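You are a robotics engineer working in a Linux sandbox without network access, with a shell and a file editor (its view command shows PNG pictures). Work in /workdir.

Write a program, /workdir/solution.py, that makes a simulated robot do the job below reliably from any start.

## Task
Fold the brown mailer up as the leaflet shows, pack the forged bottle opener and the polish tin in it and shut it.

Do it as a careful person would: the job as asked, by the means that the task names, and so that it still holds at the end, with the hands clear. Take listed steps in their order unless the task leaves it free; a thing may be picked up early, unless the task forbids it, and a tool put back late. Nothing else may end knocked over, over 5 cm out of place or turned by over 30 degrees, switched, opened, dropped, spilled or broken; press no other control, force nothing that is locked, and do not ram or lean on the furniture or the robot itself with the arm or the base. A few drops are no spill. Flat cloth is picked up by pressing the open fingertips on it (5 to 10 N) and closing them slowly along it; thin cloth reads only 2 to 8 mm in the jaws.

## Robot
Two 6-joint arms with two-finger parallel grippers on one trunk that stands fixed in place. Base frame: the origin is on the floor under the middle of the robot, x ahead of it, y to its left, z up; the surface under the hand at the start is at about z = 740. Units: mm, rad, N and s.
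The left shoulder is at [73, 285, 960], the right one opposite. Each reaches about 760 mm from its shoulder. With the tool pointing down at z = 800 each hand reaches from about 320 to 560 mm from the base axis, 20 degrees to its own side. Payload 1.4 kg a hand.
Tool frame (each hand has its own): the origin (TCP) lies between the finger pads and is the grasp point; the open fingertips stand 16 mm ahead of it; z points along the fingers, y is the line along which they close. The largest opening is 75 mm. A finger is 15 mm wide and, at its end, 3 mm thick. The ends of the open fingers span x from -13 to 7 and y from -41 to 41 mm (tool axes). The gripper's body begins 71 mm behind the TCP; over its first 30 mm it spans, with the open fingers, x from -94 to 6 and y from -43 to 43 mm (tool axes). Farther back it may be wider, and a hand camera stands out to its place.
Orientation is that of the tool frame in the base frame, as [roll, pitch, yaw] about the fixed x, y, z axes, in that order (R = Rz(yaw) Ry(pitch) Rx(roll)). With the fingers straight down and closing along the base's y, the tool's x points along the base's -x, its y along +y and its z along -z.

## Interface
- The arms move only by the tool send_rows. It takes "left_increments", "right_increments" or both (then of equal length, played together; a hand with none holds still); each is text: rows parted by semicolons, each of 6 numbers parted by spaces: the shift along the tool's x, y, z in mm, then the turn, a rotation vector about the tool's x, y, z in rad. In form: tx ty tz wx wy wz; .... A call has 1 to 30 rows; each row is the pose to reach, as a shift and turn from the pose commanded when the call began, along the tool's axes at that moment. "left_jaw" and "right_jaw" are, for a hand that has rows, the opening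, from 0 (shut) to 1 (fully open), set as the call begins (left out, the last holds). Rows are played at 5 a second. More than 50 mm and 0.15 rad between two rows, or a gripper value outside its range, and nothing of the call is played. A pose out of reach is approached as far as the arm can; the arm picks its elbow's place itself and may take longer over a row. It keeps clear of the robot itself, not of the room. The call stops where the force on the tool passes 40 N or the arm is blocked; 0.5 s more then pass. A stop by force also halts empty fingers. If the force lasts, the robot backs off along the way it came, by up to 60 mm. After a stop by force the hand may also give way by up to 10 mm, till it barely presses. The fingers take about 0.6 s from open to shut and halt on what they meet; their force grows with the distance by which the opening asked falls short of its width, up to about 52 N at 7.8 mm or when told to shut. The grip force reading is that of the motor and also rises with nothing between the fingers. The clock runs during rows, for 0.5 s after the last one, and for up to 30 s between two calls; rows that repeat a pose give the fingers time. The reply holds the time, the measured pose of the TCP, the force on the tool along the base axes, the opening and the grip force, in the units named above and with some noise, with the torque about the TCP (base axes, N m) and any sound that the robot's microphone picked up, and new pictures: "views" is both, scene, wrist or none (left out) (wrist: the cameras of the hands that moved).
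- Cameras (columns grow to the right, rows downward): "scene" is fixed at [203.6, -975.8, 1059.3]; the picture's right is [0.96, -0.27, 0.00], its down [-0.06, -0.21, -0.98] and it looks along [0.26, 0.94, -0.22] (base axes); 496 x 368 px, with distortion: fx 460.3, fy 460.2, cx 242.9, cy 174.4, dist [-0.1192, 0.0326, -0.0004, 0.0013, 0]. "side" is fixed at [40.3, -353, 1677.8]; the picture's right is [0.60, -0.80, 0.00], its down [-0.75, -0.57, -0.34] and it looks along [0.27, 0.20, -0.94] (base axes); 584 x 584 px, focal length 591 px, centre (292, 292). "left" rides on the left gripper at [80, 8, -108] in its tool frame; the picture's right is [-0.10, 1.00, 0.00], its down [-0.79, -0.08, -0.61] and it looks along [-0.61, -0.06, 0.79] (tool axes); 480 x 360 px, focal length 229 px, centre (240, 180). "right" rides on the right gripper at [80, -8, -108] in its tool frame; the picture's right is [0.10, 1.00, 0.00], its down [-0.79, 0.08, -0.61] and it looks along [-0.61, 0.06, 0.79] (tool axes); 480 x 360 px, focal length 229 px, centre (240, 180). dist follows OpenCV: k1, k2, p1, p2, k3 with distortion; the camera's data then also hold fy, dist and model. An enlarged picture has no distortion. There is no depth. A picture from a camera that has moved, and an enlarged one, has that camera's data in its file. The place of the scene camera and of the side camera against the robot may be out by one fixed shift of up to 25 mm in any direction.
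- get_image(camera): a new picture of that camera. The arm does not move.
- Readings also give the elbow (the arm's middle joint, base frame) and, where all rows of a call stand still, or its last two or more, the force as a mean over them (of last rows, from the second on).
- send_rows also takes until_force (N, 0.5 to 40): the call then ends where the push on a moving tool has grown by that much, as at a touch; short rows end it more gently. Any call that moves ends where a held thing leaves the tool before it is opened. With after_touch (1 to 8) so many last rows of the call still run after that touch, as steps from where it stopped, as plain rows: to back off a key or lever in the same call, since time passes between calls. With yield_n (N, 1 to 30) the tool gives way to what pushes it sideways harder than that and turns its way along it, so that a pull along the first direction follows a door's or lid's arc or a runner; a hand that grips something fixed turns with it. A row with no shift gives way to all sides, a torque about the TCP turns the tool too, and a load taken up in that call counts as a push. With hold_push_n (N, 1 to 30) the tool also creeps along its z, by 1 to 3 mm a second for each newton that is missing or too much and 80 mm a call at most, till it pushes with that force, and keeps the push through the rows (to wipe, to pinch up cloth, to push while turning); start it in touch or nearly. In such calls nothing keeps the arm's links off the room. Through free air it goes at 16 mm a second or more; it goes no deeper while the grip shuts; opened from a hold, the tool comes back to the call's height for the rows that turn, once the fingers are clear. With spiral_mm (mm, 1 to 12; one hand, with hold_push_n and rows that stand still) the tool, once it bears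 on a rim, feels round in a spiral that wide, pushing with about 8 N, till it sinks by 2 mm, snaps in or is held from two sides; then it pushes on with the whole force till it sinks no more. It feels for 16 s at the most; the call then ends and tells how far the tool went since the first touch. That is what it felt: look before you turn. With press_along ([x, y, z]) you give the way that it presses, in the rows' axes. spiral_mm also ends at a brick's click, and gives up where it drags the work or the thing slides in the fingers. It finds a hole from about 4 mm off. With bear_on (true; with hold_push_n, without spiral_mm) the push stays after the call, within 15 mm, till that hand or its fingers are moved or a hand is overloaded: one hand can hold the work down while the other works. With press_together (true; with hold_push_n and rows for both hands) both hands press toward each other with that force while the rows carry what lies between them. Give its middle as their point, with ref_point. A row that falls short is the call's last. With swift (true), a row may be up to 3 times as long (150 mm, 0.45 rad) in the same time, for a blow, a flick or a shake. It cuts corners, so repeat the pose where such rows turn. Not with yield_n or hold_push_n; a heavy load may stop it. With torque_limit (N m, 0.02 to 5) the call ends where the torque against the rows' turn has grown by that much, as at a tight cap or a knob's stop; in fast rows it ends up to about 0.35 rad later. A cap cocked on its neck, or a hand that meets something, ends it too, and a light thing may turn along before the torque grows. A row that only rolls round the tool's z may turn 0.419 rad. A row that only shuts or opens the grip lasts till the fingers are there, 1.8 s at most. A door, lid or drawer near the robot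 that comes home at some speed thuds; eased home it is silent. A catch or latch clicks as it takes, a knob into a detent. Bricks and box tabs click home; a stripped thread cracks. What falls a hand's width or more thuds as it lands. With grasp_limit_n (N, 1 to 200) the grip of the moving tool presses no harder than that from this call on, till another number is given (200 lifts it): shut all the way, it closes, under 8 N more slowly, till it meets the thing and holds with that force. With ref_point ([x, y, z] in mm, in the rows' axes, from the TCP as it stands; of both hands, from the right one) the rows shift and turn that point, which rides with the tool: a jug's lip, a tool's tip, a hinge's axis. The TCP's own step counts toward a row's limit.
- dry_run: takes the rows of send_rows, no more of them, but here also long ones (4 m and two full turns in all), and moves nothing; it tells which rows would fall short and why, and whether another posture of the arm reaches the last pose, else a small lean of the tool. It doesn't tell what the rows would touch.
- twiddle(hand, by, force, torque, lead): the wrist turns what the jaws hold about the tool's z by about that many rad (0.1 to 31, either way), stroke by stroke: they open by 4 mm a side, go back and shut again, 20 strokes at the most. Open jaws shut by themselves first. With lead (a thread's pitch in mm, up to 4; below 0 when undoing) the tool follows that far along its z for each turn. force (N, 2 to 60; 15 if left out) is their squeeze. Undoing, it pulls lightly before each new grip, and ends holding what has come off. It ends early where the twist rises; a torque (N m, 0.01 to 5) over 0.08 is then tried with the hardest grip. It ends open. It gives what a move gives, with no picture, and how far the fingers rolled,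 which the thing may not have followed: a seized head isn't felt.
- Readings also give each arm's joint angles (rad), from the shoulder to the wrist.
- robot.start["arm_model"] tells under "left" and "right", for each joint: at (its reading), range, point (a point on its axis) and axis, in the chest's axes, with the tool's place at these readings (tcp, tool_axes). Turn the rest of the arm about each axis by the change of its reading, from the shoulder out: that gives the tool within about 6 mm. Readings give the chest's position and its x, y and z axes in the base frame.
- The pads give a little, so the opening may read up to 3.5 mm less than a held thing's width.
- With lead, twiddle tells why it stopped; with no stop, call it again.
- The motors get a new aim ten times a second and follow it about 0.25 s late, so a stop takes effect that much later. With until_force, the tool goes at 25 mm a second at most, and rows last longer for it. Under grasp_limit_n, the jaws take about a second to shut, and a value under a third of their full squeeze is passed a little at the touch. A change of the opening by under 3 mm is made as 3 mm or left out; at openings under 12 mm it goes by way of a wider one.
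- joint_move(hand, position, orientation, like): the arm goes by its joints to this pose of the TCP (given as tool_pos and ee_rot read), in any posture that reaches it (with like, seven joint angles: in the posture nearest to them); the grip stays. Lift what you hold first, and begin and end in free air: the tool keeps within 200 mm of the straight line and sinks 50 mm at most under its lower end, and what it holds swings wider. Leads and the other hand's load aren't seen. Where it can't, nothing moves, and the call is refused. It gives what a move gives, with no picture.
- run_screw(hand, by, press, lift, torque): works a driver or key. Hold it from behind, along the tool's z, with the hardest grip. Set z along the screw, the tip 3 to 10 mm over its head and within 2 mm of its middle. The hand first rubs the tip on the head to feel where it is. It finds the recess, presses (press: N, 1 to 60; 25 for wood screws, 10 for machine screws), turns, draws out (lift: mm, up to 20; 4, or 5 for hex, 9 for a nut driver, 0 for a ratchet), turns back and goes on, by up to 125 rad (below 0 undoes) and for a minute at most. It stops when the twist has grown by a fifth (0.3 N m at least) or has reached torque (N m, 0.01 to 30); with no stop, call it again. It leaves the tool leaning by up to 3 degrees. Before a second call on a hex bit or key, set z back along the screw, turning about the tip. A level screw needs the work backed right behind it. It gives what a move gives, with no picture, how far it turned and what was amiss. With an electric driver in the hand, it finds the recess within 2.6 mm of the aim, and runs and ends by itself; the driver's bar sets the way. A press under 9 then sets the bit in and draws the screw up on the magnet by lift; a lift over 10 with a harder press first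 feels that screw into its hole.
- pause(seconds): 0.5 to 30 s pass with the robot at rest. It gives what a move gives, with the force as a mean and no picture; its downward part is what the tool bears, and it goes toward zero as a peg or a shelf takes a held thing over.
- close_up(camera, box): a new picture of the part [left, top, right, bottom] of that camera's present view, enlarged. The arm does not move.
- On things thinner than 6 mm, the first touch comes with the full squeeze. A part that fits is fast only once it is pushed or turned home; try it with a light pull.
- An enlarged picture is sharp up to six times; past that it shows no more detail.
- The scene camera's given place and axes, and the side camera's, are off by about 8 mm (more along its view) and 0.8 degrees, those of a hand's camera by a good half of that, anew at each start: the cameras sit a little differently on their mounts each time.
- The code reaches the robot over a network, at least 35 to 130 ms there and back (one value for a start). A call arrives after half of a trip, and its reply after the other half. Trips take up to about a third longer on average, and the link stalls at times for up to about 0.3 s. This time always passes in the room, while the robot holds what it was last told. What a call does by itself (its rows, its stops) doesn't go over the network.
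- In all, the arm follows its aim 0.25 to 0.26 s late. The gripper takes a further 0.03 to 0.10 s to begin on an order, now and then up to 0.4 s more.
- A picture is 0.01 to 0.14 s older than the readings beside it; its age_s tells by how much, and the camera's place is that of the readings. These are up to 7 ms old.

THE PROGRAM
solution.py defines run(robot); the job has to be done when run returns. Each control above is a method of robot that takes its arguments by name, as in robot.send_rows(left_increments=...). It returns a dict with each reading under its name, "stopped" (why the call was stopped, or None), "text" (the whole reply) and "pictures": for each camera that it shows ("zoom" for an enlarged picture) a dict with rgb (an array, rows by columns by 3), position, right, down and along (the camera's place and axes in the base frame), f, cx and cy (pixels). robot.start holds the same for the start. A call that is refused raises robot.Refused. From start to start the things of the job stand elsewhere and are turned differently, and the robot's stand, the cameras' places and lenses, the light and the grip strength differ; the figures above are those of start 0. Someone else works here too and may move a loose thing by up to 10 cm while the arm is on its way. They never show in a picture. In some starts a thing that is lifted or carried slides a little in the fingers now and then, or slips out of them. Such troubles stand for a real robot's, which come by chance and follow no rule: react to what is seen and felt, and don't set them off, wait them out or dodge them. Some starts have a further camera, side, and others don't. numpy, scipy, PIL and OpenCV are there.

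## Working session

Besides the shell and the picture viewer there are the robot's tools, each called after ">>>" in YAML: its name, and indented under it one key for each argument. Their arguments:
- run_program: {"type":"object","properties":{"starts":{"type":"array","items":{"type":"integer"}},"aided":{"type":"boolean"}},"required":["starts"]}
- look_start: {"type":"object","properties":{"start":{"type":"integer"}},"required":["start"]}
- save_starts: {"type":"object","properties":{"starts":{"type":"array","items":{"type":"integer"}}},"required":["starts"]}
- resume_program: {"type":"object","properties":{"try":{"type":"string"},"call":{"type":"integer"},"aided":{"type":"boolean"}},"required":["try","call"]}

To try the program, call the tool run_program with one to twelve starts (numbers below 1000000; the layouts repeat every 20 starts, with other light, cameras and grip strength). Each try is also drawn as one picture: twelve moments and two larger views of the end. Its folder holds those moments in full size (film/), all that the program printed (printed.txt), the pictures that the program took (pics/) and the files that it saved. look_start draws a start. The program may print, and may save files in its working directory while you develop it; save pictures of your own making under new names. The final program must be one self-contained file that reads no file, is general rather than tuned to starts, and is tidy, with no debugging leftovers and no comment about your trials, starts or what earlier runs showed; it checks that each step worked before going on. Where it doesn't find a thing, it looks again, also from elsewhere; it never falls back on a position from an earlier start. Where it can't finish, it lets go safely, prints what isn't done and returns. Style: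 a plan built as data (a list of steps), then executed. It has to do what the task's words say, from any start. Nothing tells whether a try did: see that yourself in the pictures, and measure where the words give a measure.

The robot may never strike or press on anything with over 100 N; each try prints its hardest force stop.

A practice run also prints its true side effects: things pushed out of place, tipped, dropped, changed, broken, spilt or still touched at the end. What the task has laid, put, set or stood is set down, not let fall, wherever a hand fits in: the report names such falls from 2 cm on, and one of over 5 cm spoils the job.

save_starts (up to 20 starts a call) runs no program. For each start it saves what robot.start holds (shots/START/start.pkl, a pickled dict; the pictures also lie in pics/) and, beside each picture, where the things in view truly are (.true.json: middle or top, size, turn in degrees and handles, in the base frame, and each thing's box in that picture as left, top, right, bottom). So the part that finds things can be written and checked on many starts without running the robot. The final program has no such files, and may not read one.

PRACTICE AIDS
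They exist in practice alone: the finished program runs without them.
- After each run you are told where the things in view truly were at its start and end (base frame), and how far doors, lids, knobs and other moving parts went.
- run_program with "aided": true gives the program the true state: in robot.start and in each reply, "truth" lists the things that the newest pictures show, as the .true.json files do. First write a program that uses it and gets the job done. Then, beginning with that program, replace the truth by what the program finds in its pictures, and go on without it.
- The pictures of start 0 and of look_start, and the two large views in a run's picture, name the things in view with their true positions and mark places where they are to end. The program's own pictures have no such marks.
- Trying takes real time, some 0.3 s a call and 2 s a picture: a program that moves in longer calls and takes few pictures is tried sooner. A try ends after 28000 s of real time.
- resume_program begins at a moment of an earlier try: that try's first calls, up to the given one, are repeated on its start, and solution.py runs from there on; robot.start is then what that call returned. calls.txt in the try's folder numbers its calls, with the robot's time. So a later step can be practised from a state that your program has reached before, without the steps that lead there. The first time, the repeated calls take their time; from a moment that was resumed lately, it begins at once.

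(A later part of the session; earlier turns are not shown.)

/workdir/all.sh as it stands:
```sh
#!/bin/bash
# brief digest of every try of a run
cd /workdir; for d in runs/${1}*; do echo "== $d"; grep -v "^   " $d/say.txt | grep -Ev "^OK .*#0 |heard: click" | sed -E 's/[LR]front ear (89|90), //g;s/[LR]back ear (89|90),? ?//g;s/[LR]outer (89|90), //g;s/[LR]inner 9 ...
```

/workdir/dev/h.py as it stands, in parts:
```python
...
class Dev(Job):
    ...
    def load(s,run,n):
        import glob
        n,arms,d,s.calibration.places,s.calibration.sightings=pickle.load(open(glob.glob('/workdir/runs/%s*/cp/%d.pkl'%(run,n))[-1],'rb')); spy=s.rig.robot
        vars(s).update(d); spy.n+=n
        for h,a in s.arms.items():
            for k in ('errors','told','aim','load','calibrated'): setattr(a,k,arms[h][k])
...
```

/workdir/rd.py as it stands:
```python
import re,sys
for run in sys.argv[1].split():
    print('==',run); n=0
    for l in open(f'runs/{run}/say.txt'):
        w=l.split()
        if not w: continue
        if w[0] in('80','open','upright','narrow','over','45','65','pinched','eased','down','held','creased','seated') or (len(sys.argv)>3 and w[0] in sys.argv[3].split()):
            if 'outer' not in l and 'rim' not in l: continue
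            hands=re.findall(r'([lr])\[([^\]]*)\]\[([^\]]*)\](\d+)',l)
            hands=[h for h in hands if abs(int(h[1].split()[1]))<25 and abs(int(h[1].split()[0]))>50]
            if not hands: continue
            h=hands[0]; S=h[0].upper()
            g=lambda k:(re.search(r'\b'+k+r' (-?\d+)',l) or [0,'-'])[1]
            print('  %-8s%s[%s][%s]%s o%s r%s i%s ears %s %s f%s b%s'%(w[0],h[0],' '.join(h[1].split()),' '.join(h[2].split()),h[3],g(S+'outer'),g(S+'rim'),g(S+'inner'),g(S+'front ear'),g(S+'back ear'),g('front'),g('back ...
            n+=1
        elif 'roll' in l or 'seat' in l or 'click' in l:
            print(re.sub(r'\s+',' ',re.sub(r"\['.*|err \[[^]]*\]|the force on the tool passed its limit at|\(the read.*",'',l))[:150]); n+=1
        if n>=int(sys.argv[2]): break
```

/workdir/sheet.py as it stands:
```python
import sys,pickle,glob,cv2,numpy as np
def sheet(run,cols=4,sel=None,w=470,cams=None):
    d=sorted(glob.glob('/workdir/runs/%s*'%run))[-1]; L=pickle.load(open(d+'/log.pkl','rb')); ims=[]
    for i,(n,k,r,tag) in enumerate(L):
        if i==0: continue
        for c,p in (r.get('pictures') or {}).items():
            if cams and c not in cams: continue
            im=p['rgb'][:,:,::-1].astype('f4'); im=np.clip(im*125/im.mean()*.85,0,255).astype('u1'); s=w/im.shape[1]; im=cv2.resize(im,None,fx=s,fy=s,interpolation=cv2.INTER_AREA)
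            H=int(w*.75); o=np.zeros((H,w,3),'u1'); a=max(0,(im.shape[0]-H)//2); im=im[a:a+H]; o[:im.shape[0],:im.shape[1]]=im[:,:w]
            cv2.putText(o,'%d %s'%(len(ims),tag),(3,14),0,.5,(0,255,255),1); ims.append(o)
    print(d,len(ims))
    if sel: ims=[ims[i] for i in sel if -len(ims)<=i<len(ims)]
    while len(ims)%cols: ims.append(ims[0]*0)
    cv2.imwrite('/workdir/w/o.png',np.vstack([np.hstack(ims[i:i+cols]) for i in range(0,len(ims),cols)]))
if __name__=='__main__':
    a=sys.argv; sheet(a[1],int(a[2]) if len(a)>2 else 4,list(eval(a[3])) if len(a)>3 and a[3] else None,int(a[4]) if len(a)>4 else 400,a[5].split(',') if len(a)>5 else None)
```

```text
truly, at the start (base frame, mm): brown mailer middle [349.0, 1.0, 741.0], turned -55.0 degrees; forged bottle opener middle [564.0, -407.0, 750.0], turned -67.0 degrees; brown mailer inside top [353.0, 3.0, 743.0], turned -55.0 degrees; polish tin middle [275.0, 334.0, 750.0], turned 74.0 degrees; brown mailer right front ear middle [351.0, -144.0, 741.0], turned to -0.0 degrees (shut 90.0, open 0.0); brown mailer left outer wall middle [278.0, 103.0, 741.0], turned to -0.0 degrees (shut 90.0, open 0.0); brown mailer left wall top middle [261.0, 128.0, 741.0], turned to 0.0 degrees (shut 90.0, open 0.0); brown mailer left front ear middle [214.0, 52.0, 741.0], turned to -0.0 degrees (shut 90.0, open 0.0); brown mailer left inner wall middle [244.0, 152.0, 741.0], turned to 0.0 degrees (shut 90.0, open 0.0); brown mailer front wall middle [281.0, -47.0, 741.0], turned to 0.0 degrees (shut 90.0, open 0.0); brown mailer left back ear middle [348.0, 145.0, 741.0], turned to 0.0 degrees (shut 90.0, open 0.0); brown mailer right outer wall middle [421.0, -102.0, 741.0], turned to -0.0 degrees (shut 90.0, open 0.0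); brown mailer right wall top middle [438.0, -127.0, 741.0], turned to 0.0 degrees (shut 90.0, open 0.0); brown mailer right inner wall middle [454.0, -151.0, 741.0], turned to 0.0 degrees (shut 90.0, open 0.0); brown mailer back wall middle [418.0, 48.0, 741.0], turned to -0.0 degrees (shut 90.0, open 0.0); brown mailer left lid wing middle [425.0, 182.0, 741.0], turned to 0.0 degrees (shut 90.0, open 0.0)
truly, at the end (base frame, mm): brown mailer middle [388.0, -27.0, 741.0], turned -86.0 degrees; forged bottle opener middle [403.0, -19.0, 753.0], turned 94.0 degrees; polish tin middle [364.0, -26.0, 753.0], turned -2.0 degrees; brown mailer left wall top middle [382.0, 68.0, 794.0], turned to 91.9 degrees (shut 90.0, open 0.0); brown mailer right wall top middle [394.0, -122.0, 794.0], turned to 92.3 degrees (shut 90.0, open 0.0); brown mailer left outer wall middle [381.0, 71.0, 768.0], turned to 89.5 degrees (shut 90.0, open 0.0); brown mailer left front ear middle [349.0, 66.0, 767.0], turned to 89.5 degrees (shut 90.0, open 0.0); brown mailer left lid wing middle [381.0, 60.0, 774.0], turned to 89.8 degrees (shut 90.0, open 0.0); brown mailer right outer wall middle [394.0, -125.0, 768.0], turned to 89.5 degrees (shut 90.0, open 0.0); brown mailer left inner wall middle [382.0, 64.0, 768.0], turned to 87.3 degrees (shut 90.0, open 0.0); brown mailer right lid wing middle [393.0, -114.0, 774.0], turned to 91.4 degrees (shut 90.0, open 0.0); brown mailer right inner wall middle [394.0, -118.0, 768.0], turned to 86.9 degrees (shut 90.0, open 0.0); brown mailer left back ear middle [413.0, 70.0, 766.0], turned to 89.5 degrees (shut 90.0, open 0.0); brown mailer lid middle [388.0, -27.0, 794.0], turned to 89.7 degrees (shut 90.0, open 0.0); brown mailer tuck flap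 middle [334.0, -31.0, 769.0], turned to 89.9 degrees (shut 90.0, open 0.0); brown mailer front wall middle [331.0, -31.0, 768.0], turned to 89.1 degrees (shut 90.0, open 0.0)
truly, parts that move: brown mailer right front ear turns from 90 (shut) to 0 (open) degrees: -0 at the start, -4.7 to 149.4 on the way, 89.5 at the end; brown mailer left outer wall turns from 90 (shut) to 0 (open) degrees: -0 at the start, -0.2 to 91.1 on the way, 89.5 at the end; brown mailer left wall top turns from 90 (shut) to 0 (open) degrees: 0 at the start, -0.2 to 93.7 on the way, 91.9 at the end; brown mailer left front ear turns from 90 (shut) to 0 (open) degrees: -0 at the start, -4.7 to 150 on the way, 89.5 at the end; brown mailer left inner wall turns from 90 (shut) to 0 (open) degrees: 0 at the start, -0.5 to 107.1 on the way, 87.3 at the end; brown mailer front wall turns from 90 (shut) to 0 (open) degrees: 0 at the start, 0 to 138 on the way, 89.1 at the end; brown mailer left back ear turns from 90 (shut) to 0 (open) degrees: 0 at the start, -0.1 to 155.4 on the way, 89.5 at the end; brown mailer right outer wall turns from 90 (shut) to 0 (open) degrees: -0 at the start, -0.2 to 90.5 on the way, 89.5 at the end

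start 11: the program ran to its end; ended at 1174 s after 575 calls; force stops 0; side effects: none; picture: runs/094_start11/film.png
truly, at the start (base frame, mm): brown mailer middle [401.0, 85.0, 741.0], turned 75.0 degrees; forged bottle opener middle [366.0, -226.0, 750.0], turned 132.0 degrees; brown mailer inside top [397.0, 86.0, 743.0], turned 75.0 degrees; polish tin middle [342.0, 327.0, 750.0], turned 123.0 degrees; brown mailer left back ear middle [291.0, -10.0, 741.0], turned to 0.0 degrees (shut 90.0, open 0.0); brown mailer left lid wing middle [213.0, 25.0, 741.0], turned to 0.0 degrees (shut 90.0, open 0.0); brown mailer left wall top middle [361.0, -64.0, 741.0], turned to 0.0 degrees (shut 90.0, open 0.0); brown mailer left outer wall middle [369.0, -36.0, 741.0], turned to -0.0 degrees (shut 90.0, open 0.0); brown mailer left inner wall middle [354.0, -93.0, 741.0], turned to 0.0 degrees (shut 90.0, open 0.0); brown mailer back wall middle [320.0, 107.0, 741.0], turned to -0.0 degrees (shut 90.0, open 0.0); brown mailer lid middle [242.0, 127.0, 741.0], turned to -0.0 degrees (shut 90.0, open 0.0); brown mailer left front ear middle [449.0, -51.0, 741.0], turned to -0.0 degrees (shut 90.0, open 0.0); brown mailer tuck flap middle [167.0, 147.0, 741.0], turned to -0.0 degrees (shut 90.0, open 0.0); brown mailer front wall middle [481.0, 64.0, 741.0], turned to 0.0 degrees (shut 90.0, open 0.0); brown mailer right lid wing middle [268.0, 230.0, 741.0], turned to 0.0 degrees (shut 90.0, open 0.0); brown mailer right back ear middle [352.0, 222.0, 741.0], turned to 0.0 degrees (shut 90.0, open 0.0)
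truly, at the end (base frame, mm): brown mailer middle [374.0, -4.0, 741.0], turned -93.0 degrees; brown mailer inside top [378.0, -5.0, 743.0], turned -93.0 degrees; polish tin middle [351.0, -4.0, 753.0], turned 97.0 degrees; brown mailer right wall top middle [368.0, -100.0, 794.0], turned to 92.4 degrees (shut 90.0, open 0.0); brown mailer left wall top middle [379.0, 91.0, 795.0], turned to 89.2 degrees (shut 90.0, open 0.0); brown mailer left front ear middle [347.0, 92.0, 767.0], turned to 89.5 degrees (shut 90.0, open 0.0); brown mailer right front ear middle [336.0, -98.0, 767.0], turned to 89.5 degrees (shut 90.0, open 0.0); brown mailer right outer wall middle [368.0, -103.0, 768.0], turned to 89.5 degrees (shut 90.0, open 0.0); brown mailer left outer wall middle [380.0, 94.0, 768.0], turned to 89.5 degrees (shut 90.0, open 0.0); brown mailer right lid wing middle [368.0, -91.0, 773.0], turned to 90.5 degrees (shut 90.0, open 0.0); brown mailer right inner wall middle [368.0, -96.0, 768.0], turned to 86.8 degrees (shut 90.0, open 0.0); brown mailer left lid wing middle [379.0, 82.0, 773.0], turned to 91.2 degrees (shut 90.0, open 0.0); brown mailer left inner wall middle [379.0, 87.0, 769.0], turned to 90.0 degrees (shut 90.0, open 0.0); brown mailer right back ear middle [399.0, -101.0, 766.0], turned to 89.5 degrees (shut 90.0, open 0.0); brown mailer left back ear middle [411.0, 89.0, 766.0], turned to 89.5 degrees (shut 90.0, open 0.0); brown mailer lid middle [374.0, -4.0, 792.0], turned to 90.9 degrees (shut 90.0, open 0.0)
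truly, parts that move: brown mailer left back ear turns from 90 (shut) to 0 (open) degrees: 0 at the start, -0.1 to 154 on the way, 89.5 at the end; brown mailer left lid wing turns from 90 (shut) to 0 (open) degrees: 0 at the start, -2.8 to 153.8 on the way, 91.2 at the end; brown mailer left wall top turns from 90 (shut) to 0 (open) degrees: 0 at the start, -0.2 to 98 on the way, 89.2 at the end; brown mailer left outer wall turns from 90 (shut) to 0 (open) degrees: -0 at the start, -0.2 to 90.6 on the way, 89.5 at the end; brown mailer left inner wall turns from 90 (shut) to 0 (open) degrees: 0 at the start, -0.3 to 109.8 on the way, 90 at the end; brown mailer back wall turns from 90 (shut) to 0 (open) degrees: -0 at the start, -0.4 to 91.5 on the way, 91.4 at the end; brown mailer lid turns from 90 (shut) to 0 (open) degrees: -0 at the start, -6 to 91 on the way, 90.9 at the end; brown mailer left front ear turns from 90 (shut) to 0 (open) degrees: -0 at the start, -5.7 to 149.4 on the way, 89.5 at the end

start 12: the program ran to its end; ended at 1143 s after 564 calls; force stops 0; side effects: none; picture: runs/094_start12/film.png
truly, at the start (base frame, mm): brown mailer middle [346.0, -82.0, 741.0], turned -125.0 degrees; forged bottle opener middle [357.0, -339.0, 750.0], turned 31.0 degrees; brown mailer inside top [349.0, -84.0, 743.0], turned -125.0 degrees; polish tin middle [316.0, 227.0, 750.0], turned 65.0 degrees; brown mailer right back ear middle [345.0, -227.0, 741.0], turned to 0.0 degrees (shut 90.0, open 0.0); brown mailer right lid wing middle [422.0, -263.0, 741.0], turned to 0.0 degrees (shut 90.0, open 0.0); brown mailer right inner wall middle [241.0, -233.0, 741.0], turned to 0.0 degrees (shut 90.0, open 0.0); brown mailer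 right wall top middle [258.0, -209.0, 741.0], turned to 0.0 degrees (shut 90.0, open 0.0); brown mailer right outer wall middle [275.0, -184.0, 741.0], turned to -0.0 degrees (shut 90.0, open 0.0); brown mailer front wall middle [278.0, -35.0, 741.0], turned to 0.0 degrees (shut 90.0, open 0.0); brown mailer left front ear middle [347.0, 63.0, 741.0], turned to -0.0 degrees (shut 90.0, open 0.0); brown mailer back wall middle [414.0, -129.0, 741.0], turned to -0.0 degrees (shut 90.0, open 0.0); brown mailer lid middle [481.0, -175.0, 741.0], turned to -0.0 degrees (shut 90.0, open 0.0); brown mailer right front ear middle [211.0, -134.0, 741.0], turned to -0.0 degrees (shut 90.0, open 0.0); brown mailer left outer wall middle [417.0, 21.0, 741.0], turned to -0.0 degrees (shut 90.0, open 0.0); brown mailer left wall top middle [434.0, 46.0, 741.0], turned to 0.0 degrees (shut 90.0, open 0.0)
truly, at the end (base frame, mm): brown mailer middle [387.0, -4.0, 741.0], turned -93.0 degrees; forged bottle opener middle [406.0, 0.0, 753.0], turned 88.0 degrees; brown mailer inside top [391.0, -5.0, 743.0], turned -93.0 degrees; polish tin middle [365.0, 0.0, 753.0], turned 61.0 degrees; brown mailer right lid wing middle [385.0, -91.0, 822.0], turned to 90.8 degrees (shut 90.0, open 0.0); brown mailer left lid wing middle [394.0, 82.0, 822.0], turned to 90.8 degrees (shut 90.0, open 0.0); brown mailer right wall top middle [382.0, -99.0, 795.0], turned to 89.8 degrees (shut 90.0, open 0.0); brown mailer left wall top middle [392.0, 91.0, 795.0], turned to 90.3 degrees (shut 90.0, open 0.0); brown mailer left front ear middle [360.0, 92.0, 767.0], turned to 89.5 degrees (shut 90.0, open 0.0); brown mailer right front ear middle [350.0, -98.0, 767.0], turned to 89.5 degrees (shut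 90.0, open 0.0); brown mailer right outer wall middle [382.0, -103.0, 768.0], turned to 89.5 degrees (shut 90.0, open 0.0); brown mailer left outer wall middle [392.0, 94.0, 768.0], turned to 89.5 degrees (shut 90.0, open 0.0); brown mailer right inner wall middle [382.0, -96.0, 769.0], turned to 89.5 degrees (shut 90.0, open 0.0); brown mailer left inner wall middle [392.0, 87.0, 768.0], turned to 88.9 degrees (shut 90.0, open 0.0); brown mailer right back ear middle [413.0, -101.0, 766.0], turned to 89.5 degrees (shut 90.0, open 0.0); brown mailer tuck flap middle [349.0, -2.0, 861.0], turned to 82.7 degrees (shut 90.0, open 0.0)
truly, parts that move: brown mailer right back ear turns from 90 (shut) to 0 (open) degrees: 0 at the start, -0.1 to 155.6 on the way, 89.5 at the end; brown mailer right lid wing turns from 90 (shut) to 0 (open) degrees: 0 at the start, 0 to 153.4 on the way, 90.8 at the end; brown mailer right inner wall turns from 90 (shut) to 0 (open) degrees: 0 at the start, -0.5 to 108.2 on the way, 89.5 at the end; brown mailer right wall top turns from 90 (shut) to 0 (open) degrees: 0 at the start, -0.3 to 98.7 on the way, 89.8 at the end; brown mailer right outer wall turns from 90 (shut) to 0 (open) degrees: -0 at the start, -0.1 to 90.5 on the way, 89.5 at the end; brown mailer front wall turns from 90 (shut) to 0 (open) degrees: 0 at the start, 0 to 138 on the way, 89.6 at the end; brown mailer left front ear turns from 90 (shut) to 0 (open) degrees: -0 at the start, -4.6 to 149.7 on the way, 89.5 at the end; brown mailer back wall turns from 90 (shut) to 0 (open) degrees: -0 at the start, -0 to 91.5 on the way, 91.4 at the end

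start 13: the program ran to its end; ended at 382 s after 127 calls; force stops 0; side effects: none; picture: runs/094_start13/film.png
truly, at the start (base frame, mm): brown mailer middle [419.0, 140.0, 741.0], turned -122.0 degrees; forged bottle opener middle [497.0, -238.0, 750.0], turned -73.0 degrees; brown mailer inside top [423.0, 138.0, 743.0], turned -122.0 degrees; polish tin middle [622.0, 400.0, 750.0], turned 5.0 degrees; brown mailer front wall middle [349.0, 183.0, 741.0], turned to 0.0 degrees (shut 90.0, open 0.0); brown mailer left front ear middle [413.0, 285.0, 741.0], turned to -0.0 degrees (shut 90.0, open 0.0); brown mailer right front ear middle [287.0, 81.0, 741.0], turned to -0.0 degrees (shut 90.0, open 0.0); brown mailer right inner wall middle [323.0, -17.0, 741.0], turned to 0.0 degrees (shut 90.0, open 0.0); brown mailer left outer wall middle [485.0, 246.0, 741.0], turned to -0.0 degrees (shut 90.0, open 0.0); brown mailer right wall top middle [338.0, 8.0, 741.0], turned to 0.0 degrees (shut 90.0, open 0.0); brown mailer left wall top middle [501.0, 272.0, 741.0], turned to 0.0 degrees (shut 90.0, open 0.0); brown mailer right outer wall middle [354.0, 33.0, 741.0], turned to -0.0 degrees (shut 90.0, open 0.0); brown mailer left inner wall middle [516.0, 297.0, 741.0], turned to 0.0 degrees (shut 90.0, open 0.0); brown mailer right back ear middle [426.0, -5.0, 741.0], turned to 0.0 degrees (shut 90.0, open 0.0); brown mailer back wall middle [490.0, 96.0, 741.0], turned to -0.0 degrees (shut 90.0, open 0.0); brown mailer left back ear middle [552.0, 199.0, 741.0], turned to 0.0 degrees (shut 90.0, open 0.0)
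truly, at the end (base frame, mm): brown mailer middle [419.0, 140.0, 741.0], turned -122.0 degrees; forged bottle opener middle [391.0, -377.0, 750.0], turned -74.0 degrees; brown mailer inside top [423.0, 138.0, 743.0], turned -122.0 degrees; polish tin middle [622.0, 400.0, 750.0], turned 5.0 degrees; brown mailer left front ear middle [413.0, 285.0, 741.0], turned to -0.0 degrees (shut 90.0, open 0.0); brown mailer front wall middle [349.0, 183.0, 741.0], turned to 0.0 degrees (shut 90.0, open 0.0); brown mailer left outer wall middle [485.0, 246.0, 741.0], turned to -0.0 degrees (shut 90.0, open 0.0); brown mailer left wall top middle [501.0, 272.0, 741.0], turned to 0.0 degrees (shut 90.0, open 0.0); brown mailer right front ear middle [287.0, 81.0, 741.0], turned to -0.0 degrees (shut 90.0, open 0.0); brown mailer left inner wall middle [516.0, 297.0, 741.0], turned to 0.0 degrees (shut 90.0, open 0.0); brown mailer right outer wall middle [354.0, 33.0, 741.0], turned to -0.0 degrees (shut 90.0, open 0.0); brown mailer right inner wall middle [323.0, -17.0, 741.0], turned to 0.0 degrees (shut 90.0, open 0.0); brown mailer left back ear middle [552.0, 199.0, 741.0], turned to 0.0 degrees (shut 90.0, open 0.0); brown mailer back wall middle [490.0, 96.0, 741.0], turned to -0.0 degrees (shut 90.0, open 0.0); brown mailer right wall top middle [338.0, 8.0, 741.0], turned to 0.0 degrees (shut 90.0, open 0.0); brown mailer right back ear middle [426.0, -5.0, 741.0], turned to 0.0 degrees (shut 90.0, open 0.0)
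truly, parts that move: brown mailer front wall turns from 90 (shut) to 0 (open) degrees: 0 at the start, 0 to 0 on the way, 0 at the end; brown mailer left front ear turns from 90 (shut) to 0 (open) degrees: -0 at the start, -0 to -0 on the way, -0 at the end; brown mailer right front ear turns from 90 (shut) to 0 (open) degrees: -0 at the start, -0 to -0 on the way, -0 at the end; brown mailer right inner wall turns from 90 (shut) to 0 (open) degrees: 0 at the start, 0 to 0 on the way, 0 at the end; brown mailer left outer wall turns from 90 (shut) to 0 (open) degrees: -0 at the start, -0 to -0 on the way, -0 at the end; brown mailer right wall top turns from 90 (shut) to 0 (open) degrees: 0 at the start, 0 to 0 on the way, 0 at the end; brown mailer left wall top turns from 90 (shut) to 0 (open) degrees: 0 at the start, 0 to 0 on the way, 0 at the end; brown mailer right outer wall turns from 90 (shut) to 0 (open) degrees: -0 at the start, -0 to -0 on the way, -0 at the end

start 18: the program ran to its end; ended at 202 s after 89 calls; force stops 1, the hardest at 40 N; side effects: none; picture: runs/094_start18/film.png
truly, at the start (base frame, mm): brown mailer middle [315.0, 104.0, 741.0], turned -107.0 degrees; forged bottle opener middle [204.0, -232.0, 750.0], turned -86.0 degrees; brown mailer inside top [319.0, 103.0, 743.0], turned -107.0 degrees; polish tin middle [509.0, 340.0, 750.0], turned -7.0 degrees; brown mailer right back ear middle [359.0, -34.0, 741.0], turned to 0.0 degrees (shut 90.0, open 0.0); brown mailer right inner wall middle [262.0, -72.0, 741.0], turned to 0.0 degrees (shut 90.0, open 0.0); brown mailer right wall top middle [270.0, -44.0, 741.0], turned to 0.0 degrees (shut 90.0, open 0.0); brown mailer right outer wall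 middle [279.0, -16.0, 741.0], turned to -0.0 degrees (shut 90.0, open 0.0); brown mailer right lid wing middle [443.0, -46.0, 741.0], turned to 0.0 degrees (shut 90.0, open 0.0); brown mailer right front ear middle [202.0, 13.0, 741.0], turned to -0.0 degrees (shut 90.0, open 0.0); brown mailer back wall middle [395.0, 80.0, 741.0], turned to -0.0 degrees (shut 90.0, open 0.0); brown mailer lid middle [473.0, 56.0, 741.0], turned to -0.0 degrees (shut 90.0, open 0.0); brown mailer front wall middle [236.0, 128.0, 741.0], turned to 0.0 degrees (shut 90.0, open 0.0); brown mailer tuck flap middle [547.0, 34.0, 741.0], turned to -0.0 degrees (shut 90.0, open 0.0); brown mailer left back ear middle [428.0, 195.0, 741.0], turned to 0.0 degrees (shut 90.0, open 0.0); brown mailer left lid wing middle [505.0, 158.0, 741.0], turned to 0.0 degrees (shut 90.0, open 0.0)
truly, at the end (base frame, mm): brown mailer middle [315.0, 104.0, 741.0], turned -107.0 degrees; forged bottle opener middle [188.0, -229.0, 750.0], turned -85.0 degrees; brown mailer inside top [319.0, 103.0, 743.0], turned -107.0 degrees; polish tin middle [509.0, 340.0, 750.0], turned -7.0 degrees; brown mailer left front ear middle [271.0, 242.0, 741.0], turned to -0.0 degrees (shut 90.0, open 0.0); brown mailer left inner wall middle [368.0, 280.0, 741.0], turned to 0.0 degrees (shut 90.0, open 0.0); brown mailer left wall top middle [360.0, 252.0, 741.0], turned to 0.0 degrees (shut 90.0, open 0.0); brown mailer left outer wall middle [351.0, 224.0, 741.0], turned to -0.0 degrees (shut 90.0, open 0.0); brown mailer left back ear middle [428.0, 195.0, 741.0], turned to 0.0 degrees (shut 90.0, open 0.0); brown mailer front wall middle [236.0, 128.0, 741.0], turned to 0.0 degrees (shut 90.0, open 0.0); brown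 mailer back wall middle [395.0, 80.0, 741.0], turned to -0.0 degrees (shut 90.0, open 0.0); brown mailer left lid wing middle [505.0, 158.0, 741.0], turned to 0.0 degrees (shut 90.0, open 0.0); brown mailer right inner wall middle [262.0, -72.0, 741.0], turned to 0.0 degrees (shut 90.0, open 0.0); brown mailer right front ear middle [202.0, 13.0, 741.0], turned to -0.0 degrees (shut 90.0, open 0.0); brown mailer lid middle [473.0, 56.0, 741.0], turned to -0.0 degrees (shut 90.0, open 0.0); brown mailer right wall top middle [270.0, -44.0, 741.0], turned to 0.0 degrees (shut 90.0, open 0.0)
truly, parts that move: brown mailer right back ear turns from 90 (shut) to 0 (open) degrees: 0 at the start, 0 to 0 on the way, 0 at the end; brown mailer right inner wall turns from 90 (shut) to 0 (open) degrees: 0 at the start, 0 to 0 on the way, 0 at the end; brown mailer right wall top turns from 90 (shut) to 0 (open) degrees: 0 at the start, 0 to 0 on the way, 0 at the end; brown mailer right outer wall turns from 90 (shut) to 0 (open) degrees: -0 at the start, -0 to -0 on the way, -0 at the end; brown mailer right lid wing turns from 90 (shut) to 0 (open) degrees: 0 at the start, 0 to 0 on the way, 0 at the end; brown mailer right front ear turns from 90 (shut) to 0 (open) degrees: -0 at the start, -0 to -0 on the way, -0 at the end; brown mailer back wall turns from 90 (shut) to 0 (open) degrees: -0 at the start, -0 to -0 on the way, -0 at the end; brown mailer lid turns from 90 (shut) to 0 (open) degrees: -0 at the start, -0 to -0 on the way, -0 at the end

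start 19: the program ran to its end; ended at 944 s after 482 calls; force stops 0; side effects: none; picture: runs/094_start19/film.png
truly, at the start (base frame, mm): brown mailer middle [286.0, -60.0, 741.0], turned -116.0 degrees; forged bottle opener middle [241.0, -283.0, 750.0], turned 164.0 degrees; brown mailer inside top [289.0, -61.0, 743.0], turned -116.0 degrees; polish tin middle [398.0, 396.0, 750.0], turned 135.0 degrees; brown mailer left inner wall middle [366.0, 106.0, 741.0], turned to 0.0 degrees (shut 90.0, open 0.0); brown mailer right back ear middle [307.0, -203.0, 741.0], turned to 0.0 degrees (shut 90.0, open 0.0); brown mailer back wall middle [360.0, -96.0, 741.0], turned to -0.0 degrees (shut 90.0, open 0.0); brown mailer right lid wing middle [388.0, -227.0, 741.0], turned to 0.0 degrees (shut 90.0, open 0.0); brown mailer lid middle [434.0, -131.0, 741.0], turned to -0.0 degrees (shut 90.0, open 0.0); brown mailer left wall top middle [353.0, 80.0, 741.0], turned to 0.0 degrees (shut 90.0, open 0.0); brown mailer left outer wall middle [340.0, 53.0, 741.0], turned to 0.0 degrees (shut 90.0, open 0.0); brown mailer left front ear middle [264.0, 84.0, 741.0], turned to -0.0 degrees (shut 90.0, open 0.0); brown mailer right outer wall middle [231.0, -172.0, 741.0], turned to -0.0 degrees (shut 90.0, open 0.0); brown mailer tuck flap middle [504.0, -165.0, 741.0], turned to -0.0 degrees (shut 90.0, open 0.0); brown mailer right wall top middle [218.0, -199.0, 741.0], turned to 0.0 degrees (shut 90.0, open 0.0); brown mailer left back ear middle [411.0, 13.0, 741.0], turned to 0.0 degrees (shut 90.0, open 0.0)
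truly, at the end (base frame, mm): brown mailer middle [384.0, -17.0, 741.0], turned -95.0 degrees; forged bottle opener middle [392.0, -373.0, 750.0], turned 163.0 degrees; brown mailer inside top [388.0, -17.0, 743.0], turned -95.0 degrees; polish tin middle [398.0, 396.0, 750.0], turned 135.0 degrees; brown mailer left wall top middle [396.0, 115.0, 786.0], turned to 39.9 degrees (shut 90.0, open 0.0); brown mailer right inner wall middle [369.0, -192.0, 763.0], turned to 14.9 degrees (shut 90.0, open 0.0); brown mailer left inner wall middle [394.0, 91.0, 800.0], turned to 66.0 degrees (shut 90.0, open 0.0); brown mailer right lid wing middle [505.0, -134.0, 822.0], turned to 0.0 degrees (shut 90.0, open 0.0); brown mailer right wall top middle [371.0, -171.0, 743.0], turned to 28.2 degrees (shut 90.0, open 0.0); brown mailer left outer wall middle [394.0, 98.0, 762.0], turned to 50.8 degrees (shut 90.0, open 0.0); brown mailer left lid wing middle [518.0, 77.0, 827.0], turned to 22.6 degrees (shut 90.0, open 0.0); brown mailer right back ear middle [431.0, -118.0, 777.0], turned to 86.6 degrees (shut 90.0, open 0.0); brown mailer left front ear middle [357.0, 82.0, 770.0], turned to 87.6 degrees (shut 90.0, open 0.0); brown mailer right front ear middle [340.0, -109.0, 770.0], turned to 88.1 degrees (shut 90.0, open 0.0); brown mailer left back ear middle [448.0, 73.0, 777.0], turned to 89.6 degrees (shut 90.0, open 0.0); brown mailer right outer wall middle [374.0, -141.0, 742.0], turned to 0.2 degrees (shut 90.0, open 0.0)
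truly, parts that move: brown mailer left inner wall turns from 90 (shut) to 0 (open) degrees: 0 at the start, -0.3 to 115.9 on the way, 66 at the end; brown mailer right back ear turns from 90 (shut) to 0 (open) degrees: 0 at the start, -0.1 to 154.9 on the way, 86.6 at the end; brown mailer back wall turns from 90 (shut) to 0 (open) degrees: -0 at the start, -0.1 to 90.7 on the way, 47.3 at the end; brown mailer right lid wing turns from 90 (shut) to 0 (open) degrees: 0 at the start, 0 to 0.1 on the way, 0 at the end; brown mailer lid turns from 90 (shut) to 0 (open) degrees: -0 at the start, -0.4 to 9.6 on the way, 0.3 at the end; brown mailer left wall top turns from 90 (shut) to 0 (open) degrees: 0 at the start, -0.3 to 76.1 on the way, 39.9 at the end; brown mailer left outer wall turns from 90 (shut) to 0 (open) degrees: 0 at the start, -0.2 to 91.2 on the way, 50.8 at the end; brown mailer left front ear turns from 90 (shut) to 0 (open) degrees: -0 at the start, -1.5 to 150 on the way, 87.6 at the end
```

```bash
cd /workdir; for s in 0 1 3 5 6 8 9 11 12 13 18 19; do ./all.sh 094_start$s 140 | grep -Ev "^NOT (park|pack) . #0 n=[0-9]*( 0\..*)?$|^ tray|^real|bring_home #. n" | sed -E 's/ [LR](rim|inner) [0-9]+\/[0-9]+//g' | grep -v "^== .*_start1[0-9]x" | awk -v s=$s '/^==/{p=($2=="runs/094_start" s)} p'; done
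```

```text
== runs/094_start0
 TROUBLE crease_front 219 the left hand has missed the card []
NOT crease_front #0 n=226 0.71 [396 -14 -86.] front -0/-0 back 39/38 Linner -9/22 Router -8/1
OK crease_front #1 n=247 0.71 [386 -12 -90.] front 84/83 back 40/39 Linner -13/22 Router -5/1
DONE
== runs/094_start1
NOT lift_side_flap r #0 n=91 0.78 [311 -7 -90.]
OK lift_side_flap r #1 n=106 0.80 [311 -5 -91.]
 TROUBLE roll_first_side 281 row 1 steps farther than a row can; nothing moved ['roll_first_side:1812', 'roll:1753', 'move:997', 'move:831',
NOT roll_first_side #0 n=292 0.75 [409 -38 -84.] back 48/47 Louter 50/50
OK roll_first_side #1 n=341 0.75 [416 1 -95.]
 TROUBLE park t 452 the tin cannot be taken where it lies []
NOT park t #0 n=456 tin [370 6 101.] true [369.0, 8.0, 750.0] -127.0 0
 TROUBLE park t 456 the tin cannot be taken where it lies []
NOT park t #1 n=460 tin [370 6 101.] true [369.0, 8.0, 750.0] -127.0 0
NOT park t #2 n=464 tin [370 6 101.] true [369.0, 8.0, 750.0] -127.0 0
FAILED could not put the tin aside
== runs/094_start3
 TROUBLE roll_second_side 323 stopped in row 2 (left hand): 40 N ['roll_second_side:1825', 'roll:1747', 'move:997']
NOT roll_second_side #0 n=334 0.72 [377 -6 -93.] Rback ear 84/90 Router 52/51
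 TROUBLE roll_second_side 345 stopped in row 2 (left hand): 40 N ['roll_second_side:1825', 'roll:1747', 'move:997']
NOT roll_second_side #1 n=357 0.70 [379 1 -92.] Rback ear 84/91 Router 50/52
OK roll_second_side #2 n=386 0.81 [381 0 -92.]
 TROUBLE pack o 395 the right hand does not reach [ 572 -287 796.] ['pack:1395', 'pick_up:1355']
 TROUBLE shut 512 the lid does not go in []
NOT shut #0 n=521 0.85 [390 6 -90.] lid 42/40 tuck 83/86 /91
 TROUBLE shut 521 the right hand does not reach [312 -83 834.] ['shut:1914', 'clasp_lid:1884']
NOT shut #1 n=527 0.85 [390 7 -90.] lid 42/40 tuck 83/86 /91
 TROUBLE shut 527 the right hand does not reach [312 -82 833.] ['shut:1914', 'clasp_lid:1884']
NOT shut #2 n=533 0.84 [390 7 -90.] lid 42/40 tuck 83/nan /91
 TROUBLE shut 533 the right hand does not reach [312 -82 833.] ['shut:1914', 'clasp_lid:1884']
NOT shut #3 n=539 0.84 [390 7 -90.] lid 42/40 tuck 83/nan /91
FAILED could not tuck the lid in
== runs/094_start5
NOT roll_first_side #0 n=317 0.72 [377 -15 -91.] back 47/48 Lfront ear 81/89 Louter 49/51
NOT roll_first_side #1 n=367 0.72 [382 -15 -94.] back 48/49 Louter 49/50
NOT roll_first_side #2 n=416 0.72 [385 -16 -97.] back 49/49 Lfront ear 81/89 Lwing 57/77 Louter 48/52 Rin
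NOT roll_first_side #3 n=473 0.71 [390 -7 -92.] back 48/49 Lfront ear 80/87 Lwing 57/81 Louter 49/50 Rinn
FAILED could not roll the left wall in
== runs/094_start6
NOT roll_first_side #0 n=341 0.74 [384 -16 -93.] back 47/47 Lwing 12/21 Louter 46/50
OK roll_first_side #1 n=390 0.72 [389 -13 -98.] back 85/82 Lfront ear 74/90 Louter 79/90
NOT roll_second_side #0 n=438 0.68 [389 1 -91.] /94 Router 50/52
OK roll_second_side #1 n=467 0.76 [391 -1 -91.] /93
NOT crease_wing r #0 n=543 0.79 [391 -1 -91.] lid -1/-3 tuck -4/nan /93 Rwing 84/90
NOT crease_wing r #1 n=556 0.80 [391 0 -90.] lid -2/-3 tuck -3/nan Lwing 54/90 /93 Rwing 83/90
NOT crease_wing r #2 n=569 0.81 [391 -1 -90.] lid -2/-3 tuck -3/nan /93 Rwing 84/90
OK crease_wing r #3 n=582 0.77 [391 0 -90.] lid -2/-3 tuck -3/nan /93 Rwing 86/90
 TROUBLE shut 618 the lid does not go in []
NOT shut #0 n=626 0.80 [382 9 -91.] lid 40/39 tuck 83/85 /93
 TROUBLE shut 626 the right hand does not reach [303 -78 837.] ['shut:1914', 'clasp_lid:1884']
NOT shut #1 n=632 0.81 [382 10 -91.] lid 41/39 tuck 83/85 /93
 TROUBLE shut 632 the right hand does not reach [303 -78 836.] ['shut:1914', 'clasp_lid:1884']
NOT shut #2 n=638 0.82 [383 10 -91.] lid 41/39 tuck 83/85 /93
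 TROUBLE shut 638 the right hand does not reach [304 -77 836.] ['shut:1914', 'clasp_lid:1884']
NOT shut #3 n=644 0.81 [383 9 -91.] lid 41/39 tuck 83/85 /93
FAILED could not tuck the lid in
== runs/094_start8
 TROUBLE park t 33 the left hand does not reach [714 206 793.] ['park:1389', 'pick_up:1355']
NOT park t #0 n=39 tin [725 206 29.] true [710.0, 210.0, 750.0] 165.0 0
NOT park t #1 n=56
 TROUBLE bring_home 64 stopped in row 4 (right hand): 40 N ['bring_home:1472', 'drag_blank:1510']
NOT roll_second_side #0 n=400 0.70 [383 -12 -93.] /92 Router 52/51
OK roll_second_side #1 n=430 0.81 [385 -13 -93.] /92
NOT crease_wing r #0 n=506 0.80 [384 -14 -93.] lid -3/-3 tuck -3/nan /92 Rwing 84/89
NOT crease_wing r #1 n=519 0.77 [384 -14 -93.] lid -1/-2 tuck -4/nan /92 Rwing 85/90
NOT crease_wing r #2 n=532 0.78 [385 -15 -93.] lid -2/-2 tuck -1/nan /92 Rwing 85/90
FAILED could not fold the right wing
== runs/094_start9
 TROUBLE roll_first_side 291 row 1 steps farther than a row can; nothing moved ['roll_first_side:1812', 'roll:1753', 'move:997', 'move:831',
NOT roll_first_side #0 n=302 0.71 [385 -29 -86.] back 48/48 Lwing 5/-1 Louter 50/50
OK roll_first_side #1 n=337 0.77 [386 -29 -86.]
NOT roll_second_side #0 n=377 0.65 [387 -28 -87.] /92 Router 50/52
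OK roll_second_side #1 n=406 0.77 [388 -29 -86.] /92
NOT crease_wing r #0 n=483 0.76 [389 -28 -87.] lid -0/-1 tuck -5/nan /92 Rwing 83/92 /92
OK crease_wing r #1 n=496 0.76 [389 -28 -87.] lid -1/-1 tuck -5/nan /92 Rwing 89/92 /92
DONE
== runs/094_start11
 TROUBLE pack t 468 the tin is not in the hand ['pack:1395']
NOT pack t #1 n=498 0.76 [383 -7 -94.] /93
DONE
== runs/094_start12
NOT roll_second_side #0 n=379 0.73 [383 -6 -93.] /91 Router 52/52
OK roll_second_side #1 n=408 0.75 [384 -7 -93.] /91
NOT crease_wing l #0 n=471 0.73 [384 -8 -93.] lid 0/0 tuck -3/nan Lwing 81/90 /91
OK crease_wing l #1 n=484 0.75 [384 -7 -93.] lid -1/-2 tuck -2/nan Lwing 86/91 /91
 TROUBLE shut 534 the lid does not go in []
NOT shut #0 n=542 0.85 [388 -3 -93.] lid 43/42 tuck 79/83 /90
 TROUBLE shut 542 the right hand does not reach [302 -88 834.] ['shut:1914', 'clasp_lid:1884']
NOT shut #1 n=548 0.85 [388 -2 -93.] lid 43/42 tuck 80/83 /90
 TROUBLE shut 548 the right hand does not reach [302 -87 833.] ['shut:1914', 'clasp_lid:1884']
NOT shut #2 n=554 0.85 [388 -3 -93.] lid 44/42 tuck 80/83 /90
 TROUBLE shut 554 the right hand does not reach [301 -87 833.] ['shut:1914', 'clasp_lid:1884']
NOT shut #3 n=560 0.85 [387 -3 -93.] lid 43/42 tuck 80/83 /90
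FAILED could not tuck the lid in
== runs/094_start13
 TROUBLE park t 35 the tin is not where it was seen []
NOT park t #0 n=39 tin [634 394 -7.] true [622.0, 400.0, 750.0] 5.0 0
 TROUBLE park t 47 the tin is not where it was seen []
NOT park t #1 n=51 tin [633 392 11.] true [622.0, 400.0, 750.0] 5.0 0
NOT park t #2 n=63 tin [635 392 14.] true [622.0, 400.0, 750.0] 5.0 0
FAILED could not put the tin aside
== runs/094_start18
 TROUBLE park o 21 stopped in row 2 (right hand): 40 N ['park:1389', 'pick_up:1361']
NOT park o #0 n=27 opener [ 202 -227 -86.] true [204.0, -232.0, 750.0] -86.0 0
 TROUBLE park o 33 the opener is not to be seen ['park:1389']
NOT park o #1 n=37 opener [ 202 -227 -86.] true [188.0, -229.0, 750.0] -85.0 0
 TROUBLE park o 43 the opener is not to be seen ['park:1389']
NOT park o #2 n=47 opener [ 202 -227 -86.] true [188.0, -229.0, 750.0] -85.0 0
 TROUBLE park o 73 the opener cannot be taken where it lies []
 TROUBLE park o 77 the opener cannot be taken where it lies []
FAILED could not put the opener aside
== runs/094_start19
NOT roll_first_side #0 n=324 0.74 [380 -16 -89.] back 47/47 Louter 51/51
NOT roll_first_side #1 n=374 0.70 [378 -20 -89.] back 47/47 Louter 50/51
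NOT roll_first_side #2 n=424 0.74 [377 -18 -92.] back 47/47 Louter 50/51
NOT roll_first_side #3 n=478 0.72 [381 -15 -95.] back 48/47 Louter 49/51
FAILED could not roll the left wall in
```

```bash
cd /workdir && python3 rd.py "094_start0" 11;  python3 rd.py "094_start5 094_start19 094_start6" 9; for s in 3 8 12; do python3 rd.py 094_start$s 60 | sed -n '/seat l/,$p' | head -11; done
```

```text
== 094_start0
  80      l[-84 -6 77][1 -1 0]0 o80 r41 i26 ears 89 90 f83 b90
  open    l[-165 -6 47][0 1 -1]48 o40 r32 i23 ears 89 90 f83 b90
  upright l[-84 -8 57][4 0 0]48 o90 r38 i26 ears 90 90 f83 b90
  narrow  l[-90 -7 58][1 -1 -1]22 o90 r42 i27 ears 90 90 f83 b90
  creased l[-92 -4 52][0 -3 -8]22 o84 r79 i38 ears 89 90 f83 b90
  45      l[-86 -4 47][4 3 -7]22 o88 r92 i42 ears 89 90 f84 b90
  65      l[-83 -1 24][2 4 -11]23 o90 r98 i60 ears 91 91 f86 b90
  pinched l[-90 -2 22][3 5 -14]9 o90 r74 i106 ears 90 90 f84 b90
  eased   l[-92 -8 14][-1 0 0]9 o90 r78 i102 ears 90 90 f84 b90
  down    l[-91 -8 14][1 5 -13]9 o90 r79 i102 ears 90 90 f84 b90
 ~~ 319 heard: click, click 
== 094_start5
  80      l[-81 -6 76][1 2 -1]0 o85 r36 i27 ears 89 90 f83 b89
  open    l[-165 -7 48][0 0 -1]48 o43 r30 i25 ears 89 90 f83 b90
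  upright l[-83 -9 58][4 1 0]48 o90 r36 i28 ears 90 90 f83 b90
  narrow  l[-89 -7 60][0 -2 0]22 o90 r38 i29 ears 90 90 f83 b90
  creased l[-91 -5 52][0 -1 -9]22 o84 r74 i41 ears 90 90 f83 b90
  45      l[-84 -5 47][1 1 -7]22 o90 r86 i46 ears 94 90 f84 b90
  65      l[-81 -2 22][3 4 -7]22 o89 r92 i69 ears 90 90 f85 b90
  pinched l[-87 -1 21][1 3 -9]9 o90 r69 i111 ears 90 90 f84 b90
  eased   l[-87 2 22][-3 1 -10]9 o90 r70 i111 ears 90 90 f84 b90
== 094_start19
  80      l[-85 -7 76][2 1 0]0 o86 r33 i19 ears 89 90 f81 b90
  open    l[-165 -5 46][0 0 1]48 o44 r28 i18 ears 89 90 f81 b90
  upright l[-84 -7 56][7 4 -1]48 o90 r40 i24 ears 90 90 f81 b90
  narrow  l[-89 -7 58][1 1 -2]23 o90 r38 i22 ears 90 91 f81 b91
  creased l[-91 -4 51][0 0 -9]23 o84 r76 i31 ears 90 91 f81 b91
  45      l[-83 -6 49][8 5 -15]21 o91 r70 i51 ears 97 111 f82 b91
  65      l[-78 0 20][-1 0 -2]22 o88 r76 i86 ears 89 90 f83 b91
  pinched l[-86 0 19][1 2 -3]8 o90 r68 i112 ears 90 90 f83 b91
  eased   l[-89 -4 14][-1 1 -1]9 o90 r68 i112 ears 90 90 f83 b91
== 094_start6
  80      l[-82 -6 75][2 1 -2]0 o85 r41 i22 ears 89 90 f83 b89
  open    l[-166 -7 47][0 2 -3]48 o43 r33 i20 ears 89 90 f83 b90
  upright l[-84 -9 57][4 0 -1]48 o90 r41 i22 ears 90 90 f83 b89
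  narrow  l[-89 -9 58][1 0 -2]22 o89 r42 i23 ears 89 90 f83 b89
  creased l[-90 -5 51][0 -1 -8]22 o85 r80 i32 ears 90 90 f83 b90
  45      l[-84 -7 46][2 2 -10]22 o91 r88 i39 ears 95 98 f84 b90
  65      l[-83 10 25][6 2 -6]23 o89 r90 i72 ears 89 89 f85 b90
  pinched l[-87 11 25][3 2 -7]8 o90 r70 i111 ears 90 90 f83 b90
  eased   l[-92 -3 16][0 -1 -3]8 o90 r71 i109 ears 90 90 f83 b90
OK seat l #0 n=307 t=676 0.76 [376. -13. -93.] 
  80      r[84 -5 78][-2 1 0]0 o88 r35 i17 ears 89 90 f88 b87
  open    r[164 -5 48][0 0 -2]48 o44 r30 i16 ears 89 90 f88 b86
  upright r[85 -7 57][-7 3 -4]48 o90 r43 i21 ears 90 90 f88 b86
 TROUBLE roll_second_side 323 stopped in row 2 (left hand): 40 N 
NOT roll_second_side #0 n=334 t=724 0.72 [377. -6. -93.] Rback ear 84/90 Router 52/51 Rrim 36/30 Rinner 8/16 
  open    r[166 -7 47][0 1 -1]48 o51 r30 i16 ears 89 90 f88 b86
  upright r[84 -8 56][-4 1 -3]48 o90 r44 i21 ears 90 91 f88 b86
 TROUBLE roll_second_side 345 stopped in row 2 (left hand): 40 N 
NOT roll_second_side #1 n=357 t=765 0.70 [379. 1. -92.] Rback ear 84/91 Router 50/52 Rrim 35/31 Rinner 13/16 
  open    r[165 -7 46][0 1 -1]48 o52 r31 i16 ears 89 91 f88 b86
OK seat l #0 n=368 t=789 0.73 [384. -14. -93.] Lrim 84/93 Linner 96/87 
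  80      r[84 -7 77][-1 0 1]0 o83 r37 i20 ears 89 89 f88 b86
  open    r[164 -6 47][-1 -1 0]48 o42 r29 i19 ears 89 89 f88 b86
  upright r[82 -8 58][-4 0 -3]48 o90 r38 i22 ears 90 90 f88 b86
  narrow  r[91 -5 56][-2 0 0]22 o90 r47 i25 ears 90 90 f88 b86
  creased r[92 -3 50][-1 -2 -8]22 o86 r83 i31 ears 89 90 f88 b86
  45      r[86 -6 43][-2 1 -6]22 o90 r99 i35 ears 90 90 f88 b86
  65      r[85 -3 22][-4 5 -13]23 o90 r98 i60 ears 90 90 f88 b86
  pinched r[87 -4 22][-5 6 -19]17 o90 r77 i90 ears 90 90 f88 b86
NOT roll_second_side #0 n=400 t=845 0.70 [383. -12. -93.] Lrim 84/92 Linner 96/87 Router 52/51 Rrim 48/54 Rinner 49/44 
  open    r[164 -8 47][0 2 -2]48 o51 r54 i44 ears 89 88 f88 b86
OK seat l #0 n=346 t=756 0.73 [383. -7. -93.] Lrim 84/91 Linner 96/88 
  80      r[83 -7 78][-2 1 0]0 o86 r34 i20 ears 89 89 f88 b87
  open    r[165 -7 49][-1 0 -2]48 o44 r28 i18 ears 89 89 f88 b86
  upright r[84 -8 57][-8 3 -5]48 o90 r38 i24 ears 90 90 f88 b86
  narrow  r[92 -5 57][-3 0 -1]21 o90 r46 i24 ears 90 90 f88 b86
  creased r[91 -1 54][-2 -2 -10]22 o90 r66 i29 ears 90 90 f88 b86
  45      r[88 -4 44][-5 1 -8]21 o90 r99 i34 ears 90 90 f88 b86
  65      r[86 -2 24][-5 6 -17]22 o90 r98 i60 ears 90 90 f88 b86
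  pinched r[88 -1 24][-6 7 -23]18 o90 r83 i81 ears 90 90 f88 b86
NOT roll_second_side #0 n=379 t=813 0.73 [383. -6. -93.] Lrim 84/91 Linner 96/88 Router 52/52 Rrim 58/54 Rinner 35/40 
  open    r[164 -7 48][-1 -1 1]48 o52 r54 i40 ears 89 89 f88 b86
```

```bash
cd /workdir && for s in 19 5; do grep -E "^ +(open|upright|narrow|creased|45|65|pinched) " runs/094_start$s/say.txt | head -7 | sed -E 's/ \|.*//; s/ +/ /g'; done; python3 - <<'EOF'
import pickle,glob
for d in sorted(glob.glob('/workdir/runs/094*')):
    L=pickle.load(open(d+'/log.pkl','rb')); print(d[-8:],[int(x) for x in L[0][2]['pictures']['scene']['position']],end='; ')
EOF
python3 sheet.py 094_start19 4 'range(3,11)' 320 zoom
```

```text
 open l[-165 -5 46][0 0 1]48 r[87 30 38][-2 -1 -9]2 [386, -16, 741] -91 0
 upright l[-84 -7 56][ 7 4 -1]48 r[87 30 38][-2 -2 -8]2 [386, -16, 741] -91 0
 narrow l[-89 -7 58][ 1 1 -2]23 r[90 30 38][-3 -1 -9]2 [384, -21, 741] -89 0
 creased l[-91 -4 51][ 0 0 -9]23 r[90 30 38][-3 -1 -8]2 [384, -21, 741] -89 0
 45 l[-83 -6 49][ 8 5 -15]21 r[90 30 37][-3 -2 -8]2 [384, -21, 741] -89 0
 65 l[-78 0 20][-1 0 -2]22 r[95 31 38][-4 0 -9]2 [386, -25, 741] -90 0
 pinched l[-86 0 19][ 1 2 -3]8 r[94 30 38][-3 -1 -9]2 [386, -24, 741] -90 0
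 open l[-165 -7 48][ 0 0 -1]48 r[88 32 35][ -1 1 -11]2 [385, -9, 741] -91 0
 upright l[-83 -9 58][4 1 0]48 r[88 32 35][ -1 0 -11]2 [385, -9, 741] -91 0
 narrow l[-89 -7 60][ 0 -2 0]22 r[90 32 35][ -3 0 -11]2 [381, -14, 741] -89 0
 creased l[-91 -5 52][ 0 -1 -9]22 r[90 32 35][ -2 -1 -10]2 [381, -14, 741] -89 0
 45 l[-84 -5 47][ 1 1 -7]22 r[90 32 35][ -3 0 -10]2 [381, -14, 741] -89 0
 65 l[-81 -2 22][ 3 4 -7]22 r[90 32 35][ -2 -1 -10]2 [381, -14, 741] -89 0
 pinched l[-87 -1 21][ 1 3 -9]9 r[90 32 35][ -2 0 -10]2 [382, -15, 741] -89 0
4_start0 [203, -975, 1059]; 4_start1 [317, -878, 1213]; _start11 [682, -650, 1085]; _start12 [-137, -1069, 1299]; _start13 [-67, 698, 1141]; _start18 [112, 1028, 1066]; _start19 [214, -827, 1122]; 4_start3 [252, -887, 1205]; 4_start5 [689, 918, 1145]; 4_start6 [-63, 786, 1257]; 4_start8 [21, 1020, 1317]; 4_start9 [31, 755, 1276]; /workdir/runs/094_start19 57
```

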